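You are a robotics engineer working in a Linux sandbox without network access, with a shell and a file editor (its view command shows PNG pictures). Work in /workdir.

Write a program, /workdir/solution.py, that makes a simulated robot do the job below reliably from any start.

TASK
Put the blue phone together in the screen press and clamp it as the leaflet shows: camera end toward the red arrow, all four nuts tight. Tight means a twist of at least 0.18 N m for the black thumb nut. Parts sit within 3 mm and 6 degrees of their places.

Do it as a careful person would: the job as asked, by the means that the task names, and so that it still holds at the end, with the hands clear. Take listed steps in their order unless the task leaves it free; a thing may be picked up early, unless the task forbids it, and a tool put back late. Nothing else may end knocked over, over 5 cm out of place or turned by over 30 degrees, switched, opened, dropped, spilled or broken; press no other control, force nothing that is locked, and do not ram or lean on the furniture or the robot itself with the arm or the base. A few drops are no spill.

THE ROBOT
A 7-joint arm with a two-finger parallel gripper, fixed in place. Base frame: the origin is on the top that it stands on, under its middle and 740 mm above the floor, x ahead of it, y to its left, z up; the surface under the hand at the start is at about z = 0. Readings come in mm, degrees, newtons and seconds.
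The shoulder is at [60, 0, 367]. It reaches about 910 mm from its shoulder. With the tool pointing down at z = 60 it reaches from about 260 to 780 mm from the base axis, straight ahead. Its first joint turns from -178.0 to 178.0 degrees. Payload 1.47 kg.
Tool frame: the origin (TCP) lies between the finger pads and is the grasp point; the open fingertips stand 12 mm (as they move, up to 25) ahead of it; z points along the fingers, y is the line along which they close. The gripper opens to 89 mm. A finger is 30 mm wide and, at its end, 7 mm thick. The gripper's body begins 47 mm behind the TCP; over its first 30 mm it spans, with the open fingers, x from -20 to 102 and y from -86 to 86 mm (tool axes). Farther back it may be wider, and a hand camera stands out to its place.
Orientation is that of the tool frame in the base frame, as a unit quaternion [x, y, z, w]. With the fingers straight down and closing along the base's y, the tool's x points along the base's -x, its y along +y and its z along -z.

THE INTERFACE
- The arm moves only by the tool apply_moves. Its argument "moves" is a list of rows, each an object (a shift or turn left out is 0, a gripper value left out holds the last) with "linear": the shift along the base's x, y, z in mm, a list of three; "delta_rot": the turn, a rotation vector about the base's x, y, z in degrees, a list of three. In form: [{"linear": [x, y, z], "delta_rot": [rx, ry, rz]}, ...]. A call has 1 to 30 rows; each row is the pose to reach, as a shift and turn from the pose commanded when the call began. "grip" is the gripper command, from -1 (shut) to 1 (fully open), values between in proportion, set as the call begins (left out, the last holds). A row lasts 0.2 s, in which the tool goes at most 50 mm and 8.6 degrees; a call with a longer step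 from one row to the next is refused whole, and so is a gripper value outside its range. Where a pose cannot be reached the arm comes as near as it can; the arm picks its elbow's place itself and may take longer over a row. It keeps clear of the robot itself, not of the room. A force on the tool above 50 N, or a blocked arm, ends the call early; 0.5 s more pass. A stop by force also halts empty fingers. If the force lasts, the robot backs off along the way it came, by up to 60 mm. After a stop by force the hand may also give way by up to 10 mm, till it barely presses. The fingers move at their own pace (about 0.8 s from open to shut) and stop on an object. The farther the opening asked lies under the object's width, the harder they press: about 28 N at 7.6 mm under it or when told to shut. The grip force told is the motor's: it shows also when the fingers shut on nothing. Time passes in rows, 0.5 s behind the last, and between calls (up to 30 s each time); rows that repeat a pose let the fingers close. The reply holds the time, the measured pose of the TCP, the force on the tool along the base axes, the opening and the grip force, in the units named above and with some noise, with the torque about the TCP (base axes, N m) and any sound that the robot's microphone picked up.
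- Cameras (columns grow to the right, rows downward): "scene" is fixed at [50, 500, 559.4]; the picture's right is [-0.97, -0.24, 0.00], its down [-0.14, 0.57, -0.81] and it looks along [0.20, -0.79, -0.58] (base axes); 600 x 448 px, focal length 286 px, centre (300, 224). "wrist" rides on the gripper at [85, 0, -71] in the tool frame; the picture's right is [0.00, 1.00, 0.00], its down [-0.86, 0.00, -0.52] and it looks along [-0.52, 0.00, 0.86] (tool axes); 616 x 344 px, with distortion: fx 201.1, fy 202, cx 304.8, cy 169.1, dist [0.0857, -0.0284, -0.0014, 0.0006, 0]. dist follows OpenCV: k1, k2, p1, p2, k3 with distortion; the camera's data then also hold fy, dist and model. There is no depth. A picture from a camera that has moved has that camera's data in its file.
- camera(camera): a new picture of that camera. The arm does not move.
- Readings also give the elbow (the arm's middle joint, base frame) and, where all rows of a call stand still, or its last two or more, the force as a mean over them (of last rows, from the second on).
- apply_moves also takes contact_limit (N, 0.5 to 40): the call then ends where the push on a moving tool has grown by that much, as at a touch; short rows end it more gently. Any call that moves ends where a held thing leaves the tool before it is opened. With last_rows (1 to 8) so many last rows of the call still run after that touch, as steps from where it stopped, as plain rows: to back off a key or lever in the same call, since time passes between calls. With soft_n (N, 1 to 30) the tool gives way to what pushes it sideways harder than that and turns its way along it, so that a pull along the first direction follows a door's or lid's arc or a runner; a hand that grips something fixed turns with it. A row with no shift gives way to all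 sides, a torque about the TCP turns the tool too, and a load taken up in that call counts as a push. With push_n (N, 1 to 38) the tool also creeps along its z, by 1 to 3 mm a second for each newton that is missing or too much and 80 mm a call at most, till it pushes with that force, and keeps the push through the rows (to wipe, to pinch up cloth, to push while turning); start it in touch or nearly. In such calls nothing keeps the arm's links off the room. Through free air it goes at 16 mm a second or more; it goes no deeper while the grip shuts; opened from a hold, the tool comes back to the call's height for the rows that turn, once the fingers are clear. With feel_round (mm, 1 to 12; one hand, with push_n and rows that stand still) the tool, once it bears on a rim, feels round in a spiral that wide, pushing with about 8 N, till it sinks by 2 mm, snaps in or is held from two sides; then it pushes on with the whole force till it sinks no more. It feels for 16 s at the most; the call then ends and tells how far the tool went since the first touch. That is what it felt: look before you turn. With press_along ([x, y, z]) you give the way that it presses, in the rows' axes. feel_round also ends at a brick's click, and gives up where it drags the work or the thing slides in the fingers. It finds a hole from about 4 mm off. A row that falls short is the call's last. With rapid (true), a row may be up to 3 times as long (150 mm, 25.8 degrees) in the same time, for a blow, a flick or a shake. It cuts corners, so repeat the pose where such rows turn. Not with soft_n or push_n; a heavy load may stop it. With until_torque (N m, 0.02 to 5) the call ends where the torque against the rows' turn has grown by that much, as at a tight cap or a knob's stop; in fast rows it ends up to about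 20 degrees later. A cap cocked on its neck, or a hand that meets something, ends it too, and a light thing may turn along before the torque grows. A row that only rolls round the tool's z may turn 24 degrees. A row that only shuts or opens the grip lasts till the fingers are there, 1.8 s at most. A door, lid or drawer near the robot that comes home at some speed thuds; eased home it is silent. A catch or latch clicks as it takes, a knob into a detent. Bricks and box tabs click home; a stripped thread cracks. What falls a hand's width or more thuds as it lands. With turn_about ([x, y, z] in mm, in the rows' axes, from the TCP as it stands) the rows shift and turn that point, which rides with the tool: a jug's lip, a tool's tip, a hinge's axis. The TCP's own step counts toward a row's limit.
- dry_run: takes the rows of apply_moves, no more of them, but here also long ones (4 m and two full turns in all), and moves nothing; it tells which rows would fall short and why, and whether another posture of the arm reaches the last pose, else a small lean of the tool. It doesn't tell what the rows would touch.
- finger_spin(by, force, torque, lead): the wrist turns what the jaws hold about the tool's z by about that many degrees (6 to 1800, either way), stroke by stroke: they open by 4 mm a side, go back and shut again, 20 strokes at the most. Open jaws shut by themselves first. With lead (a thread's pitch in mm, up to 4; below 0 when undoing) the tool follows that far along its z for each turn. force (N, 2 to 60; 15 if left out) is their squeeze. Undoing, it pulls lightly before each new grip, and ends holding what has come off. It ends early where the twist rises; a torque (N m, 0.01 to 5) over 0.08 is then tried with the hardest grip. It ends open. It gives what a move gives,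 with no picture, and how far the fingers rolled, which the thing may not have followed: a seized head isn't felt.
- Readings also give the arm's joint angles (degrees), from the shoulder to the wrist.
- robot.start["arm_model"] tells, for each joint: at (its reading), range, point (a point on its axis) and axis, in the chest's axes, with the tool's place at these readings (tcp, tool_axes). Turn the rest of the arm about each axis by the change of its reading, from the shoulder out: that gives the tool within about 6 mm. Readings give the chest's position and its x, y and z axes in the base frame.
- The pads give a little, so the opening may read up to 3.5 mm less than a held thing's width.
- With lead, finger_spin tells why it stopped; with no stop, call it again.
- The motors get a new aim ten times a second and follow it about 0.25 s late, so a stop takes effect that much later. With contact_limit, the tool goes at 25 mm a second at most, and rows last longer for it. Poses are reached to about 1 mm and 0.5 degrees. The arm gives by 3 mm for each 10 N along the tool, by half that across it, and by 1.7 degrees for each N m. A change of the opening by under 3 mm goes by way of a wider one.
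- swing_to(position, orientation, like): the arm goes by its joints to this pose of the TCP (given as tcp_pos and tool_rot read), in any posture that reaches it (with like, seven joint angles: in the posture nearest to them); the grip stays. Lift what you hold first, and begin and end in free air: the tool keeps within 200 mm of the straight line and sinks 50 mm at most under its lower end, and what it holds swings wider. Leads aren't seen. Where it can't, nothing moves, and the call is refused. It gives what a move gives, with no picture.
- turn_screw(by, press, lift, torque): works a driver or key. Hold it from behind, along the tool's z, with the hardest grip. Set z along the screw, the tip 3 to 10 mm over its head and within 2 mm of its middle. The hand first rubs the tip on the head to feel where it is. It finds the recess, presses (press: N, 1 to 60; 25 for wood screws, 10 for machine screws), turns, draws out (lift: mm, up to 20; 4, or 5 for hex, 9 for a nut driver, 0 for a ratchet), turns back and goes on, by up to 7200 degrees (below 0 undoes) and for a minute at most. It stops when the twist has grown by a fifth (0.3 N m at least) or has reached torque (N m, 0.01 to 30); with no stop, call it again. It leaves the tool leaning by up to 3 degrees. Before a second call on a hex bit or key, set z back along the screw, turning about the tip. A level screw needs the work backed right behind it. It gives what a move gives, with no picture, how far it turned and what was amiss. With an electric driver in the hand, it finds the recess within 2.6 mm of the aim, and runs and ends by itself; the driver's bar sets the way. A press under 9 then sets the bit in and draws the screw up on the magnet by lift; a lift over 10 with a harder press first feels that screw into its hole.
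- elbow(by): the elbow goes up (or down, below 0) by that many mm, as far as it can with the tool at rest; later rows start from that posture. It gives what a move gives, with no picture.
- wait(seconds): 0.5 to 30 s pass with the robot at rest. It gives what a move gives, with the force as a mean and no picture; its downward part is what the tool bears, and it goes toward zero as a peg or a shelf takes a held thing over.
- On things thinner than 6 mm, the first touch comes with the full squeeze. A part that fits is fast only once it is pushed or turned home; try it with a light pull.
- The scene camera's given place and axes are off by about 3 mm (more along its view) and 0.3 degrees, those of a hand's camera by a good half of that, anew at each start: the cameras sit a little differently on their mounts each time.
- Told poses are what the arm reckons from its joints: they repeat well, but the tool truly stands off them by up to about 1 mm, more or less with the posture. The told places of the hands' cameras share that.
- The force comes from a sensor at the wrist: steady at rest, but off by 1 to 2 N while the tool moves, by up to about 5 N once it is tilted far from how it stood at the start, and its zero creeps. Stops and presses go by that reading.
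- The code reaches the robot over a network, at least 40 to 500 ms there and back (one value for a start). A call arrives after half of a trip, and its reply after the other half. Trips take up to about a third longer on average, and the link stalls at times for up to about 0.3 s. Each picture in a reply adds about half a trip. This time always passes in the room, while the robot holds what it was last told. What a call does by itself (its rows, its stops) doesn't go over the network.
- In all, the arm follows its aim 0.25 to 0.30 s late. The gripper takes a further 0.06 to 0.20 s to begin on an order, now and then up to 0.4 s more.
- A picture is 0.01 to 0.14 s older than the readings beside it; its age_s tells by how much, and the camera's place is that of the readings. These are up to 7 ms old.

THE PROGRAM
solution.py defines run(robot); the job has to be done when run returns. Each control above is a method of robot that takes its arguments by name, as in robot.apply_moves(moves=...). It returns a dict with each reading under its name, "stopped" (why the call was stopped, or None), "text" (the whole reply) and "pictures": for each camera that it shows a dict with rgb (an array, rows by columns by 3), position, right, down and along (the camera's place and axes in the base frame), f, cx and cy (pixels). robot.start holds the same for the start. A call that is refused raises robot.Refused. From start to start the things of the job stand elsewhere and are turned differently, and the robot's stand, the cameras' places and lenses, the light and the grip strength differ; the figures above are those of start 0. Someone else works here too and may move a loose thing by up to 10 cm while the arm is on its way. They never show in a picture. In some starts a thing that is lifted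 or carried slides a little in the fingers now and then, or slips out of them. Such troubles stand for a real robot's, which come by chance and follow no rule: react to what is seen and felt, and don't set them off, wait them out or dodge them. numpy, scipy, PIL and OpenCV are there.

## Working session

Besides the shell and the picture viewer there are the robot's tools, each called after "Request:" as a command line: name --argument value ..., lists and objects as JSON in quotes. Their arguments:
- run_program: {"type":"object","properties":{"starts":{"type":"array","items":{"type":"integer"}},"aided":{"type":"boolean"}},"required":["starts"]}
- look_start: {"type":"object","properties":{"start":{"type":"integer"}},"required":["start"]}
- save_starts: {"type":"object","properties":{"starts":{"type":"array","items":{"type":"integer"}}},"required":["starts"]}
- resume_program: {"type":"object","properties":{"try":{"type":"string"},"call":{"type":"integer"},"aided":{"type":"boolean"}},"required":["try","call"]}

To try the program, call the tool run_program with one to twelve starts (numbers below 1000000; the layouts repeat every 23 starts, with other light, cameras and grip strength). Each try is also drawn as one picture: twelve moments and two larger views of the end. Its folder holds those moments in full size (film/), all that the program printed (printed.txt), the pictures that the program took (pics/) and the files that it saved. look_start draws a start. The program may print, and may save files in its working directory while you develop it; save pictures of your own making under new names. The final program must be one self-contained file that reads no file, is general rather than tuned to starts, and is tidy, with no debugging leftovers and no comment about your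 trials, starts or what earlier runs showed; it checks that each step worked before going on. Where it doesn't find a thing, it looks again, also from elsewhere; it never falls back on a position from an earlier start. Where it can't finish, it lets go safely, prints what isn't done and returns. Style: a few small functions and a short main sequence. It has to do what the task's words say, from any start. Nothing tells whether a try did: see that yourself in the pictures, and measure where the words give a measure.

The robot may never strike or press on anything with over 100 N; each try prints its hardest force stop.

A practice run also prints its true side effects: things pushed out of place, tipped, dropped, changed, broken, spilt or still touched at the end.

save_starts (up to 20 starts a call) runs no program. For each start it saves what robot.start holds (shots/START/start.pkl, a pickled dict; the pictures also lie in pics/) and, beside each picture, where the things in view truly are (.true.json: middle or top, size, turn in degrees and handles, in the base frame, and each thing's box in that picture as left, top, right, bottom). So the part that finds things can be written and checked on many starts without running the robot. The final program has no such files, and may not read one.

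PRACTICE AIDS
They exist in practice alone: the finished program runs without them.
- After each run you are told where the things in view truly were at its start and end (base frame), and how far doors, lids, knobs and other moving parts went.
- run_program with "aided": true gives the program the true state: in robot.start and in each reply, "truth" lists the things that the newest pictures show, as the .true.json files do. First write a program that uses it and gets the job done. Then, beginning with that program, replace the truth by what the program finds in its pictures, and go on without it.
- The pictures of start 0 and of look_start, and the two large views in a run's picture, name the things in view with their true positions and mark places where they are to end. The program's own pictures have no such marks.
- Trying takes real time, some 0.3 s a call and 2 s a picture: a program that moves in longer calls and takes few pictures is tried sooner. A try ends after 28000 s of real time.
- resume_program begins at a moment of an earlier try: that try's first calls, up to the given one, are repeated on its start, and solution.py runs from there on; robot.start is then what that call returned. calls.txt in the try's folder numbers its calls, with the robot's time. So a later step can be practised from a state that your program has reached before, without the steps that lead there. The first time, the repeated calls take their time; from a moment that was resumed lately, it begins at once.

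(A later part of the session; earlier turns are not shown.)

View /workdir/tmp/a.png

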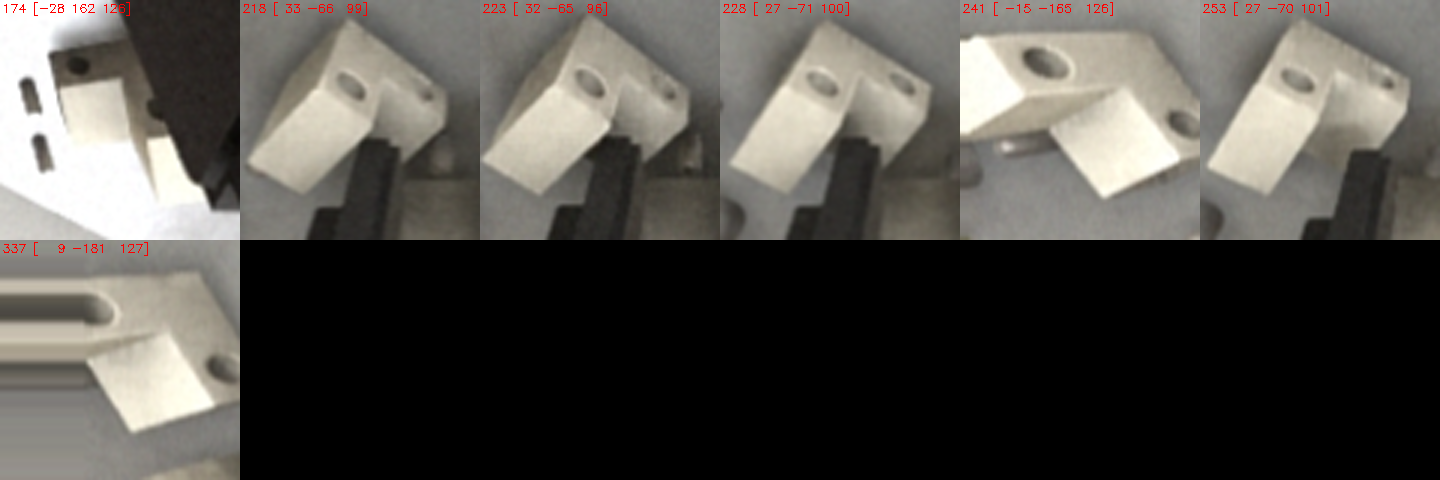

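```bash
cd /workdir && wc -l src/*.py && cat src/a_geom.py src/b_vision.py
```

```text
  291 src/a_geom.py
  344 src/b_vision.py
  125 src/c_arm.py
  161 src/d_plan.py
   75 src/e_survey.py
  165 src/f_grasp.py
  248 src/g_handle.py
   75 src/z_hooks.py
 1484 total
"""Assembles the blue phone in the screen press and clamps it.

Lengths are mm, angles degrees, poses 4x4 matrices. A part's frame has its origin on its
underside and x toward its camera end; the press's frame has x along the red arrow.
"""
from contextlib import suppress
from copy import copy
from dataclasses import dataclass
from functools import cache, cached_property
from itertools import cycle, islice, product

import cv2
import numpy as np
from scipy.spatial.transform import Rotation


# ---------------------------------------------------------------- poses

def pose(xyz=(0, 0, 0), turn=(0, 0, 0)):
    """Pose (or stack of poses) from a shift and a rotation vector."""
    T = np.zeros(np.broadcast(xyz, turn).shape[:-1] + (4, 4))
    T[..., :3, :3] = Rotation.from_rotvec(np.array(turn, float), degrees=True).as_matrix()
    T[..., :3, 3] = xyz
    T[..., 3, 3] = 1
    return T


def at(x=0.0, y=0.0, z=0.0, yaw=0.0):
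    return pose((x, y, z), (0, 0, yaw))


def carry(T, points):
    return np.asarray(points, float) @ np.swapaxes(T[..., :3, :3], -1, -2) + (
        T[:3, 3] if T.ndim == 2 else T[:, None, :3, 3])


def between(start, goal):
    """The shift and rotation vector, six numbers, that nudge one pose into the other."""
    turn = Rotation.from_matrix(goal[:3, :3] @ start[:3, :3].T)
    return np.r_[(goal - start)[:3, 3], turn.as_rotvec(degrees=True)]


def nudge(T, step):
    """The pose shifted, and turned about its own origin, along the outer frame's axes."""
    step = np.asarray(step, float)
    moved = pose(turn=step[..., 3:]) @ T
    moved[..., :3, 3] = T[:3, 3] + step[..., :3]
    return moved


def wrap(angle):
    return (angle + 180) % 360 - 180


def yaw_of(T):
    return np.degrees(np.arctan2(T[1, 0], T[0, 0]))


def tilt_of(T):
    return np.degrees(np.arccos(min(1.0, abs(T[2, 2]))))


inv, norm = np.linalg.inv, np.linalg.norm
UP = np.array([0.0, 0.0, 1.0])
DOWN = pose(turn=(180, 0, 0))
SHOULDER = np.array([60.0, 0.0, 367.0])
RANDOM = np.random.default_rng(0)
CORNERS = [(1, 1), (-1, -1), (1, -1), (-1, 1)]


# ---------------------------------------------------------------- shapes

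@dataclass
class Slab:
    """An upright prism with rounded corners; without height it is a painted mark."""
    x: float
    y: float
    length: float
    width: float
    radius: float
    foot: float
    top: float
    colour: str = ""

    def outline_distance(self, p):
        qx = abs(p[..., 0] - self.x) - self.length / 2 + self.radius
        qy = abs(p[..., 1] - self.y) - self.width / 2 + self.radius
        return (np.hypot(np.maximum(qx, 0), np.maximum(qy, 0))
                + np.minimum(np.maximum(qx, qy), 0) - self.radius)

    def distance(self, p):
        side = self.outline_distance(p)
        up = np.maximum(p[..., 2] - self.top, self.foot - p[..., 2])
        return (np.hypot(np.maximum(side, 0), np.maximum(up, 0))
                + np.minimum(np.maximum(side, up), 0))

    def outline(self, step):
        """Points round the slab at height zero, and their outward normals."""
        half = np.array([self.length / 2, self.width / 2, 0]) - [self.radius, self.radius, 0]
        ends = half * np.array([(1, -1, 0), (1, 1, 0), (-1, 1, 0), (-1, -1, 0), (1, -1, 0)])
        centres, angles = [], []
        for k in range(4):
            for t in spread(norm(ends[k + 1] - ends[k]) / step):
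                centres.append(ends[k] + t * (ends[k + 1] - ends[k]))
                angles.append(k)
            for t in spread(self.radius * 1.6 / min(step, 2.5)):
                centres.append(ends[k + 1])
                angles.append(k + t)
        angles = np.array(angles) * np.pi / 2
        normals = np.c_[np.cos(angles), np.sin(angles), 0 * angles]
        return np.array(centres) + self.radius * normals + [self.x, self.y, 0], normals

    def hides(self, points, eye):
        rays = eye - points + 1e-9
        low = np.array([self.x - self.length / 2, self.y - self.width / 2, self.foot]) + 0.2
        high = np.array([self.x + self.length / 2, self.y + self.width / 2, self.top]) - 0.2
        cuts = np.array([low - points, high - points]) / rays
        enter, leave = cuts.min(0).max(1).clip(0, 1), cuts.max(0).min(1).clip(0, 1)
        inside = self.outline_distance(points + np.linspace(enter, leave, 5)[..., None] * rays) < -0.15
        return (enter < leave) & inside.any(0) & (self.distance(points) > -0.15)


def spread(count):
    count = int(np.ceil(count))
    return (np.arange(count) + 0.5) / max(count, 1)


def disc(x, y, diameter, foot, top, colour=""):
    return Slab(x, y, diameter, diameter, diameter / 2, foot, top, colour)


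class Shape:
    """A body made of slabs, with the edges and the colours that a camera sees of it."""

    def __init__(self, *slabs, step=2.5, polygon=()):
        self.slabs = slabs
        self.solids = [s for s in slabs if s.top > s.foot]
        self.colours = {s.colour: s.top for s in slabs if s.colour}
        rims = [rim for s in slabs for rim in self._rims(s, step)]
        for a, b in zip(np.array(polygon), np.roll(polygon, -1, 0)):
            points = a + spread(norm(b - a))[1:-1, None] * (b - a)
            normal = np.cross(b - a, [0, 0, 1]) / norm(b - a)
            rims.append((points, normal + 0 * points, np.zeros(len(points), bool)))
        self.rim, self.normal, self.is_foot = map(np.concatenate, zip(*rims))
        self.size, self.extent = norm(self.rim[:, :2], axis=1).max(), norm(self.rim, axis=1).max()

    def _rims(self, slab, step):
        points, normals = slab.outline(step)
        for z in {slab.foot, slab.top}:
            inward = 0 if slab.top == slab.foot else 0.3 if z == slab.foot else -0.3
            keep = (self.distance(points + 0.3 * normals + [0, 0, z + inward]) > 0) | (inward == 0)
            yield points[keep] + [0, 0, z], normals[keep], np.full(keep.sum(), inward > 0)

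    def distance(self, points):
        return np.min([s.distance(points) for s in self.solids], axis=0)

    def outline_distance(self, points):
        return np.min([s.outline_distance(points) for s in self.solids], axis=0)

    def hides(self, points, eye):
        """Which of the points lie behind this shape, seen from the eye (all in its frame)."""
        return np.any([s.hides(points, eye) for s in self.solids], axis=0)

    def edges(self, eye):
        """Points on the edges that show from the eye, and the edges' directions."""
        facing = ((eye - self.rim) * self.normal).sum(1) > 0
        shown = facing | ~self.is_foot
        points, along = [self.rim[shown]], [np.cross([0, 0, 1], self.normal[shown])]
        for s in self.solids:
            away = np.array([s.x - eye[0], s.y - eye[1], 0])
            if s.length == 2 * s.radius and norm(away) > 2 * s.radius:
                sine = s.radius / norm(away)
                for side, t in product((1, -1), spread((s.top - s.foot) / 2.5)):
                    out = side * np.sqrt(1 - sine ** 2) * away[[1, 0, 2]] * [-1, 1, 0] - away * sine
                    points.append([out * sine + [s.x, s.y, s.foot + t * (s.top - s.foot)]])
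                    along.append([[0, 0, side]])
        points, along = np.concatenate(points), np.concatenate(along)
        shown = ~self.hides(points, eye)
        return points[shown], along[shown]

    def pattern(self, colour, points):
        """Seen from above: 1 where the shape has this colour, -1 in a band round that, else 0."""
        sign = np.zeros(points.shape[:-1])
        for s in self.slabs:
            if s.colour == colour:
                sign[s.outline_distance(points) < min(5, s.width / 2)] = -1
        for s in self.slabs:
            inside = s.outline_distance(points) < 0
            sign[inside] = 1 if s.colour == colour else -abs(sign[inside]) * bool(s.colour)
        return sign

    @cached_property
    def spots(self):
        """For each colour, sample points of its pattern with their signs."""
        found = {}
        for colour, z in self.colours.items():
            points = RANDOM.uniform(-1, 1, (40000, 3)) * [self.size + 5, self.size + 5, 0] + [0, 0, z]
            sign = self.pattern(colour, points)
            keep = np.r_[np.flatnonzero(sign > 0)[:120], np.flatnonzero(sign < 0)[:120]]
            found[colour] = points[keep], sign[keep]
        return found


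def balanced(sign):
    """Weights that take the mean over the positive places less the mean over the negative ones."""
    return ((sign > 0) / max(1, (sign > 0).sum()) - (sign < 0) / max(1, (sign < 0).sum())).astype("f4")


@dataclass(eq=False)
class Kind:
    """A sort of thing, and how it is handled."""
    name: str
    shape: Shape
    period: int = 360       # the turn after which it looks the same again
    lookalike: tuple = ()   # turns after which it looks nearly the same
    grips: tuple = ()       # (x, y, height of the fingertips, direction of the tool's x, width)
    mouth: float = 34       # height above the bench at which it meets its guides in the press
    rim: float = 0          # height above its seat below which the fingertips cannot go


@dataclass(eq=False)
class Thing:
    kind: Kind
    pose: np.ndarray
    sureness: float = 0
    placed: bool = False

    def local(self, points):
        return carry(inv(self.pose), points)


def sureness_of(thing):
    return thing.sureness


def apart(thing, other):
    return norm((thing.pose - other.pose)[:2, 3])


def across(width, bite, places=(0, 20, -20, 40, -40)):
    return tuple((x, 0, bite, 0, width) for x in places)


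def all_round(width, bite):
    return tuple((0, 0, bite, yaw, width) for yaw in range(0, 180, 15))


PRESS = Kind("press", Shape(
    Slab(0, 0, 204, 112, 6, 0, 12),
    *(disc(a * x, b * y, *size) for a, b in CORNERS for x, y, *size in (
        (52, 35.4, 5, 12, 21), (67, 20.4, 5, 12, 21), (86, 40, 12, 12, 38.5), (86, 40, 6, 38.5, 61.7))),
    step=3, polygon=((80, -11, 12), (98, 0, 12), (80, 11, 12))))
BLOCK = Kind("corner block", Shape(
    Slab(0, 8, 28, 12, 0, 0, 22, "pale"), Slab(8, 0, 12, 28, 0, 0, 22, "pale"),
    disc(-7, 8, 6, 22, 22, "hole"), disc(8, -7, 6, 22, 22, "hole"), step=1.2),
    lookalike=(90, -90, 180), grips=((2, 0, 6, 0, 28), (0, 2, 6, 90, 28)), mouth=21)
PAD = Kind("press pad", Shape(Slab(0, 0, 120, 57, 4, 0, 8, "red")),
           period=180, grips=across(57, 1.5))
BODY = Kind("phone body", Shape(
    Slab(0, 0, 119.6, 56.7, 7, 0, 8, "blue"), Slab(0, 0, 116.5, 53.5, 5.2, 8, 8),
    Slab(-49.9, 0, 13.5, 47.7, 2, 7.8, 7.8, "dark"), Slab(21.1, 0, 2, 53, 0, 7.8, 7.8, "dark"),
    disc(50.6, 15.6, 9.8, 1.2, 1.2)),
    lookalike=(180,), grips=across(57, 1.5))
BATTERY = Kind("battery", Shape(
    Slab(0, 0, 61.8, 46, 1.5, 0, 4.6, "dark"), Slab(28.4, 13.8, 5, 10.6, 0, 4.6, 4.6, "gold"), step=2),
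    lookalike=(180,), grips=across(46, 0.8, (0, 15, -15)) + ((0, 0, 0.8, 90, 62),), mouth=30, rim=7.6)
BOARD = Kind("main board", Shape(
    Slab(0, 0, 36, 51, 4, 0, 1.6, "green"), Slab(-2, -8, 24, 26, 1, 2.6, 4.8, "metal"),
    Slab(10.7, 16.2, 10, 10, 1.5, 1.6, 5), step=2),
    lookalike=(180,), mouth=32, rim=7.6,
    grips=((-2, -8, 2, 90, 24), (-11, -8, 2, 0, 26), (0, 0, -1.5, 0, 51), (0, 0, -1.5, 90, 36)))
SCREEN = Kind("touch screen", Shape(
    Slab(0, 0, 120, 57, 7, 0, 2.4, "pale"), Slab(0, 0, 93.5, 51, 0, 2.4, 2.4, "dark"),
    Slab(51.5, 0, 15, 18, 2, 2.4, 2.4, "red")),
    grips=across(57, -1.2))
PLATE = Kind("press plate", Shape(
    Slab(0, 0, 194, 104, 6, 0, 8, "glass"), Slab(0, 0, 64, 16, 4, 8, 32, "dark"), step=4),
    period=180, grips=across(16, 13, (0,)), mouth=62)
BUFFER = Kind("buffer", Shape(disc(0, 0, 18, 0, 9, "yellow"), disc(0, 0, 7, 9, 9), step=1),
              period=0, grips=all_round(18, 1.5), mouth=62)
NUT = Kind("thumb nut", Shape(disc(0, 0, 25.4, 4, 14, "dark"), disc(0, 0, 13, 0, 4), disc(0, 0, 6.8, 14, 14), step=1),
           period=0, grips=all_round(26, 3), mouth=62)
PARTS = (PLATE, SCREEN, PAD, BODY, BATTERY, BOARD, BLOCK, BUFFER, NUT)
LEAFLET = Kind("leaflet", Shape(Slab(0, 0, 420, 300, 0, -1, 0), step=8))
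PROP = Kind("leaflet with its prop", Shape(Slab(0, 0, 420, 300, 0, -100, 0), step=20))
WALL = Kind("unseen space behind the leaflets", Shape(Slab(0, 90, 4000, 100, 0, 0, 1000), step=200))
STAND = Kind("robot's stand", Shape(Slab(0, 32, 282, 368, 0, 0, 101), disc(-105, 165, 70, 101, 900), step=20))
TIGHT = 0.25    # N m; the nuts need 0.18
LYING, LEANING = (3, 3, 0.6, 0.1, 0.1, 5), (3, 3, 5, 10, 10, 4)     # doubts about a rough pose
STAND_OFF = at(z=-35)
SURE = 0.48     # sureness from which a sighting counts as a part


# ---------------------------------------------------------------- seeing

def ramp(value, low, high):
    return np.clip((value - low) / (high - low), 0, 1)


def sample(image, pixels, how=cv2.INTER_LINEAR):
    grid = pixels.astype("f4").reshape(-1, pixels.shape[-2], 2)
    return cv2.remap(image, grid, None, how).reshape(pixels.shape[:-1] + image.shape[2:])


def tip_depth(opening):
    """How far the fingertips stand ahead of the TCP; they swing on 55 mm links."""
    return np.sqrt(55 ** 2 - (opening / 2 - 9) ** 2) - 30


def camera_pose(picture):
    T = np.eye(4)
    axes = np.array([picture["right"], picture["down"], picture["along"]]).T
    T[:3, :3], T[:3, 3] = Rotation.from_matrix(axes).as_matrix(), picture["position"]
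    return T


def in_sight(points, eye, others):
    """Which of the points none of the other things hides from the eye."""
    shown, rays = np.ones(len(points), bool), (points - eye) / norm(points - eye, axis=1, keepdims=True)
    for other in others:
        shape, offset = other.kind.shape, other.pose[:3, 3] - eye
        near = shown & (offset @ offset - (rays @ offset) ** 2 < shape.extent ** 2)
        if near.any():
            shown[near] = ~shape.hides(other.local(points[near]), other.local(eye))
    return shown


class View:
    """A picture with its camera's pose, which is hand @ mount."""

    def __init__(self, picture, hand, mount, opening=None):
        self.rgb, self.hand, self.mount = np.asarray(picture["rgb"], "f4"), hand, mount
        self.focal = np.array([picture["f"], picture.get("fy", picture["f"])])
        self.centre = np.array([picture["cx"], picture["cy"]]) - 0.5
        self.lens = picture.get("dist", [0] * 5)
        self.clear = np.zeros(self.rgb.shape[:2], "f4")
        self.clear[2:-2, 2:-2] = 1
        if opening is not None:
            self._blank_gripper(opening)

    def _blank_gripper(self, opening):
        parts = [[(15.5, -0.6, 7.6, 0.6), (15.5, -0.6, 7.6, -18)],
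                 [(15.5, -0.6, 12, -15), (15.5, -0.6, 12, -38)],
                 [(16, -0.6, 18, -37), (16, -0.6, 22, -50)],
                 [(12, -3, 20, -42), (12, -12, 60, -72)]]
        for part, side in product(parts, (1, -1)):
            corners = [(s * x, side * (opening / 2 + y), tip_depth(opening) + z)
< truncated lines 358-373 >
...s(p[..., :2] / np.maximum(p[..., 2:], 1), -1, 0).clip(-9, 9)
        k1, k2, p1, p2, k3 = self.lens
        r = np.minimum(x * x + y * y, 3.4)
        gain = 1 + r * (k1 + r * (k2 + r * k3))
        bent = [x * gain + 2 * p1 * x * y + p2 * (r + 2 * x * x),
                y * gain + 2 * p2 * x * y + p1 * (r + 2 * y * y)]
        return np.stack(bent, -1) * self.focal + self.centre

    def on_level(self, pixels, z):
        """Where the rays through these pixels meet the level plane at z."""
        bent = ((pixels - self.centre) / self.focal).reshape(-1, 1, 2)
        rays = cv2.undistortPoints(bent, np.eye(3), np.array(self.lens, float))[:, 0]
        rays = np.c_[rays, np.ones(len(rays))] @ self.pose[:3, :3].T
        return self.eye + rays * (z - self.eye[2]) / rays[:, 2:]

    def shows(self, points, others=()):
        shown = sample(self.clear, self.project(points)) > 0.99
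        shown[shown] = in_sight(points[shown], self.eye, others)
        return shown

    @cached_property
    def smooth(self):
        return cv2.GaussianBlur(self.rgb, (0, 0), 0.6)

    @cached_property
    def maps(self):
        """How well each pixel fits each colour, judged against the grey of the bench top."""
        logs = np.log(self.smooth + 10)
        warmth, light = logs[..., 0] - logs[..., 2], logs.mean(2)
        lit = (self.clear > 0) & (light > np.percentile(light[self.clear > 0], 80) - 0.5)
        grey = lit & (abs(warmth - np.percentile(warmth[lit], 30)) < 0.05)
        red, green, blue = np.moveaxis(logs - np.median(logs[grey], 0), 2, 0)
        light, a, b = (red + green + blue) / 3, red - green, green - blue
        plain = ramp(np.hypot(a, b), 0.32, 0.2)
        around = cv2.medianBlur((light[::3, ::3] * 80 + 170).clip(0, 255).astype("u1"), 27)
        around = (cv2.resize(around, light.shape[::-1]).astype("f4") - 170) / 80
        pits = cv2.morphologyEx(light, cv2.MORPH_BLACKHAT, cv2.getStructuringElement(cv2.MORPH_ELLIPSE, (17, 17)))
        slope = np.hypot(*(norm(cv2.Sobel(logs, -1, *axis), axis=2) for axis in ((1, 0), (0, 1)))) / 8
        maps = dict(
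            red=ramp(a, 0.35, 0.6) * ramp(b, 0.7, 0.45),
            yellow=ramp(b, 0.45, 0.75) * ramp(a, 0.45, 0.3),
            gold=ramp(b, 0.12, 0.25) * ramp(a, 0.45, 0.3) * ramp(a, 0, 0.06),
            blue=ramp(a + b, -0.2, -0.45) * ramp(b, -0.05, -0.15),
            green=ramp(a, -0.12, -0.25) * ramp(b, 0.03, 0.12),
            glass=ramp(b - a, 0.02, 0.06) * ramp(a, -0.01, -0.05) * plain,
            dark=ramp(light, -0.4, -0.7) * plain,
            metal=ramp(light, -0.7, -0.4) * plain,
            pale=ramp(light - np.maximum(around, -0.3), 0.03, 0.18) * plain,
            hole=ramp(pits, 0.15, 0.5),
            bare=ramp(abs(light + 0.1), 0.4, 0.3) * ramp(np.hypot(a, b), 0.1, 0.07),
            edge=cv2.GaussianBlur(slope / (slope + 0.08), (0, 0), 0.7))
        return {name: (image * self.clear).astype("f4") for name, image in maps.items()}

    def find_edges(self, points, along, window):
        """For each point: the nearest strong edge's pixel, the normal there, and a weight."""
        pixels = self.project(points)
        tangent = self.project(points + along) - pixels
        tangent /= norm(tangent, axis=1, keepdims=True) + 1e-9
        normal = tangent[:, ::-1] * [1, -1]
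        offsets = np.arange(-window - 1.5, window + 1.6, 0.5)
        line = pixels[:, None] + offsets[:, None] * normal[:, None]
        profile = np.mean([sample(self.smooth, line + k * tangent[:, None], cv2.INTER_CUBIC) for k in (-1, 0, 1)], 0)
        slope = norm(profile[:, 2:] - profile[:, :-2], axis=2)
        before, peak, after, offsets = slope[:, :-2], slope[:, 1:-1], slope[:, 2:], offsets[2:-2]
        merit = ((peak >= before) & (peak >= after)) * np.sqrt(peak) * np.exp(-(offsets / window) ** 2)
        merit *= sample(self.clear, line[:, 2:-2]) > 0.99
        best = np.arange(len(points)), merit.argmax(1)
        bend = np.minimum(before[best] - 2 * peak[best] + after[best], -1e-6)
        shift = offsets[best[1]] + np.clip((before[best] - after[best]) / bend / 4, -0.3, 0.3)
        return pixels + shift[:, None] * normal, normal, ramp(peak[best], 3, 16) * (merit[best] > 0)


def seen_edges(thing, view, others):
    points, along = thing.kind.shape.edges(thing.local(view.eye))
    shown = view.shows(carry(thing.pose, points), others)
    return points[shown], along[shown]


def edge_equations(thing, view, others, window):
    """Pixel errors of the model's edges, their weights, and how they change per mm along each axis."""
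    points, along = seen_edges(thing, view, others)
    points = carry(thing.pose, points)
    if not len(points):
        return points, np.zeros(0), np.zeros(0), points
    found, normal, weight = view.find_edges(points, along @ thing.pose[:3, :3].T, window)
    pixels = view.project(points)
    slope = np.array([((view.project(points + axis) - pixels) * normal).sum(1) for axis in np.eye(3) / 10]).T
    error = ((found - pixels) * normal).sum(1)
    return points, error, weight / (1 + (error / (0.4 * window)) ** 2), 10 * slope


def fit_edges(thing, views, doubt, others=(), prior=None, windows=(2.5, 2, 1.5, 1.5, 1, 1, 1)):
    """Pulls the thing's pose onto the edges in the views; returns the share of its edges found."""
    prior, stiffness = thing.pose if prior is None else prior, 1 / np.square(doubt)
    for window in windows:
        equations = [edge_equations(thing, view, others, window) for view in views]
        points, error, weight, slope = map(np.concatenate, zip(*equations))
        J = np.c_[slope, np.radians(np.cross(points - thing.pose[:3, 3], slope))]
        off = between(prior, thing.pose)
        step = np.linalg.solve(J.T * weight @ J + np.diag(stiffness), J.T @ (weight * error) - stiffness * off)
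        thing.pose = nudge(thing.pose, step)
    return ramp(weight, 0.05, 0.45).sum() / max(len(weight), 30)


def colour_probes(thing, view, others):
    """For each colour of the thing, the points to test in this view and their weights."""
    shape, eye = thing.kind.shape, thing.local(view.eye)
    for colour, (points, sign) in shape.spots.items():
        keep = view.shows(carry(thing.pose, points), others)
        for s in shape.solids:
            if s.colour == colour:
                keep &= ~s.hides(eye + 1.5 * (points - eye), eye) | (s.outline_distance(points) < 0)
        if (sign[keep] > 0).sum() > 10:
            yield colour, points[keep], balanced(sign[keep])


def likeness(thing, views, others=()):
    """From 0 to 1: how well the colours of the thing show where its pose says they should."""
    scores = {}
    for view in views:
        for colour, points, weights in colour_probes(thing, view, others):
            score = sample(view.maps[colour], view.project(carry(thing.pose, points))) @ weights
            scores.setdefault(colour, []).append(score)
    means = [max(np.mean(s), 0.2 if colour == "pale" else 0.03) for colour, s in scores.items()]
    return float(np.exp(np.mean(np.log(means)))) if means else 0.0


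def search_pose(thing, views, doubt, others=(), ignore=""):
    """Moves the thing to the pose nearby that fits colours and edges best (cross-entropy search)."""
    probes = []
    for view in views:
        colours = [p for p in colour_probes(thing, view, others) if p[0] != ignore]
        probes += [(view, colour, points, weights / len(colours)) for colour, points, weights in colours]
        points = seen_edges(thing, view, others)[0]
        if len(points):
            probes.append((view, "edge", points, np.full(len(points), 1.5 / max(len(points), 30))))
    mean, cover = np.zeros(6), np.eye(6)
    for count in (900, 400, 300, 200, 200, 200, 200):
        steps = RANDOM.multivariate_normal(mean, cover, count)
        poses = nudge(thing.pose, steps * doubt)
        score = -0.01 * (steps ** 2).sum(1)
        for view, name, points, weights in probes:
            score += sample(view.maps[name], view.project(carry(poses, points))) @ weights / len(views)
        best = steps[np.argsort(-score)[:25]]
        mean, cover = best[:8].mean(0), 0.8 * np.cov(best.T) + 0.2 * cover
    thing.pose = nudge(thing.pose, mean * doubt)


def mosaic(views, name, grid, others=()):
    """A colour map laid out on a grid of points, each taken from the views most nearly above it."""
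    total, weights = np.zeros(grid.shape[:2]), np.zeros(grid.shape[:2])
    for view in views:
        rays = view.eye - grid
        weight = (rays[..., 2] / norm(rays, axis=2)) ** 24 * view.shows(grid, others)
        total += weight * sample(view.maps[name], view.project(grid))
        weights += weight
    return (total / (weights + 1e-12)).astype("f4")


def square_grid(half, step):
    line = np.arange(-(half // step), half // step + 1) * step
    return np.stack([*np.meshgrid(line, line), np.zeros((len(line),) * 2)], -1)


def spot(kind, views, middle, half, others=()):
    """Rough poses of the likeliest things of this kind lying flat in a square round the middle."""
    shape = kind.shape
    step = 1.25 if shape.size < 25 else 2.0
    grid, patch = square_grid(half + shape.size, step) + middle, square_grid(shape.size + 6, step)
    maps = {c: mosaic(views, c, grid + [0, 0, z], others) for c, z in shape.colours.items()}
    best, turn = np.zeros(grid.shape[:2], "f4"), np.zeros(grid.shape[:2])
    for yaw in range(0, kind.period or 1, 5 if shape.size > 50 else 12):
        local = carry(at(yaw=-yaw), patch)
        score = np.prod([np.maximum(cv2.filter2D(image, -1, balanced(shape.pattern(c, local))), 0.04)
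                         for c, image in maps.items()], 0)
        turn[score > best], best = yaw, np.maximum(best, score)
    for _ in range(6 if shape.size < 25 else 3):
        cell = np.unravel_index(best.argmax(), best.shape)
        if best[cell] ** (1 / len(maps)) < 0.17:
            return
        yield Thing(kind, at(*grid[cell], turn[cell]))
        cv2.circle(best, (int(cell[1]), int(cell[0])), int(min(shape.size + 4, 40) / step), 0, -1)


def refine(thing, views, doubt, others):
    """A copy of the thing, moved within the doubt to where it fits the views best."""
    guess, doubt = copy(thing), np.array([*doubt[:5], doubt[5] if thing.kind.period else 0.01])
    search_pose(guess, views, doubt, others)
    edges = fit_edges(guess, views, doubt / 2, others, prior=thing.pose)
    sunk = -carry(guess.pose, guess.kind.shape.rim)[:, 2].min()
    guess.sureness = np.sqrt(edges * likeness(guess, views, others)) - 0.1 * ramp(sunk, 1.5, 5)
    return guess


def measure(thing, views, others=(), level=0):
    """Turns a rough pose into an exact one, flat at that level unless the views say otherwise.

    Returns how sure that is, from 0 to 1.
    """
    top = carry(thing.pose, thing.kind.shape.slabs[0].top * UP)
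    flat = at(*top[:2], level, yaw_of(thing.pose))
    best = refine(Thing(thing.kind, flat), views, LYING, others)
    for turn in thing.kind.lookalike:
        if 0.2 < best.sureness < 0.8:
            best = max(best, refine(Thing(thing.kind, flat @ at(yaw=turn)), views, LYING, others), key=sureness_of)
    for start in (best, thing):
        free = refine(start, views, LEANING, others) if start.sureness > 0.2 and best.sureness < 0.88 else best
        if free.sureness > best.sureness + (0.05 if thing.kind.shape.size > 25 else 0.2):
            best = free
    thing.pose, thing.sureness = best.pose, best.sureness
    return thing.sureness


def spot_press(view):
    """(Score, pose) for each red speck that may be the arrow on the press's plain metal base."""
    _, _, stats, middles = cv2.connectedComponentsWithStats((view.maps["red"] > 0.3).astype("u1"))
    logs, line = np.log(view.rgb + 10), np.linspace(-1, 1, 25)
    for middle, area in zip(middles[1:], stats[1:, 4]):
        arrow, right, below = view.on_level(middle + [(0, 0), (1, 0), (0, 1)], 12)
        if not 50 < area * norm(np.cross(right - arrow, below - arrow)) < 350 or norm(arrow) > 900:
            continue
        poses = pose(arrow, np.arange(0, 360, 1.5)[:, None] * [0, 0, 1]) @ at(-86, 0, -12)

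        def colours(x, y):
            points = np.stack(np.broadcast_arrays(x, y, 12), -1).reshape(-1, 3)
            return sample(logs, view.project(carry(poses, points)))

        steps = [colours(90 * line, s * 53) - colours(90 * line, s * 59) for s in (1, -1)]
        steps += [colours(s * 99, 45 * line) - colours(s * 105, 45 * line) for s in (1, -1)]
        face = colours(np.linspace(-90, 65, 20)[:, None], np.linspace(-48, 48, 10))
        tint, light = face - face.mean(2, keepdims=True), face.mean(2)
        score = (ramp(norm(steps, axis=3), 0, 0.25).mean((0, 2))
                 - 8 * norm(tint - np.median(tint, 1)[:, None], axis=2).mean(1)
                 - 3 * abs(light[:, 10:] - light[:, :-10]).mean(1))
        yield score.max(), poses[score.argmax()]


def spot_leaflets(press, views):
    """The leaflets propped up behind the press: busy sheets with a sharp outline and a plain surround."""
    rim, out = LEAFLET.shape.slabs[0].outline(24)
    feet = np.array(list(product(range(-800, 400, 5), range(120, 400, 4), [0])))
    poses = press.pose @ pose(feet, (60, 0, 0)) @ at(y=150)
    total, count = 0, 30
    for view in views:
        face, edge, near, far = (view.project(carry(poses, ring))
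                                 for ring in (0.8 * rim, rim, rim + 7 * out, rim + 20 * out))
        shown = (sample(view.clear, edge) > 0.99) & (sample(view.clear, far) > 0.99)
        score = [sample(view.maps["edge"], ring) * shown for ring in (face, edge, near, far)]
        total, count = total + np.sum(score, 2).T @ [0.3, 1, -0.9, -0.4], count + shown.sum(1)
    score = total / count
    for _ in range(2):
        leaflet = Thing(LEAFLET, poses[score.argmax()], sureness=score.max())
        fit_edges(leaflet, views, [8, 8, 0.3, 0.1, 0.1, 1], windows=(4, 3, 2, 2))
        yield leaflet
        score[abs(feet[:, 0] - feet[score.argmax(), 0]) < 440] = -1


def calibrate(press, views):
    """Fits the press's pose and the camera's place on the hand together; returns the latter."""
    stiffness, moved = 1 / np.square([50, 50, 0.01, 0.02, 0.02, 20, 2, 2, 3, 0.2, 0.2, 0.2]), np.zeros(12)
    for window in (6, 5, 4, 3, 3, 2, 2, 1.5, 1.5, 1, 1):
        normal, pull = np.diag(stiffness), -stiffness * moved
        for view in views:
            points, error, weight, slope = edge_equations(press, view, (), window)
            levers = [np.radians(np.cross(points - origin, slope)) for origin in (press.pose[:3, 3], view.eye)]
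            J = np.c_[slope, levers[0], -slope @ view.hand[:3, :3], -levers[1] @ view.hand[:3, :3]]
            normal, pull = normal + J.T * weight @ J, pull + J.T @ (weight * error)
        step = np.linalg.solve(normal, pull)
        moved += step
        press.pose = nudge(press.pose, step[:6])
        for view in views:
            view.mount = nudge(view.mount, step[6:])
    return views[0].mount
```

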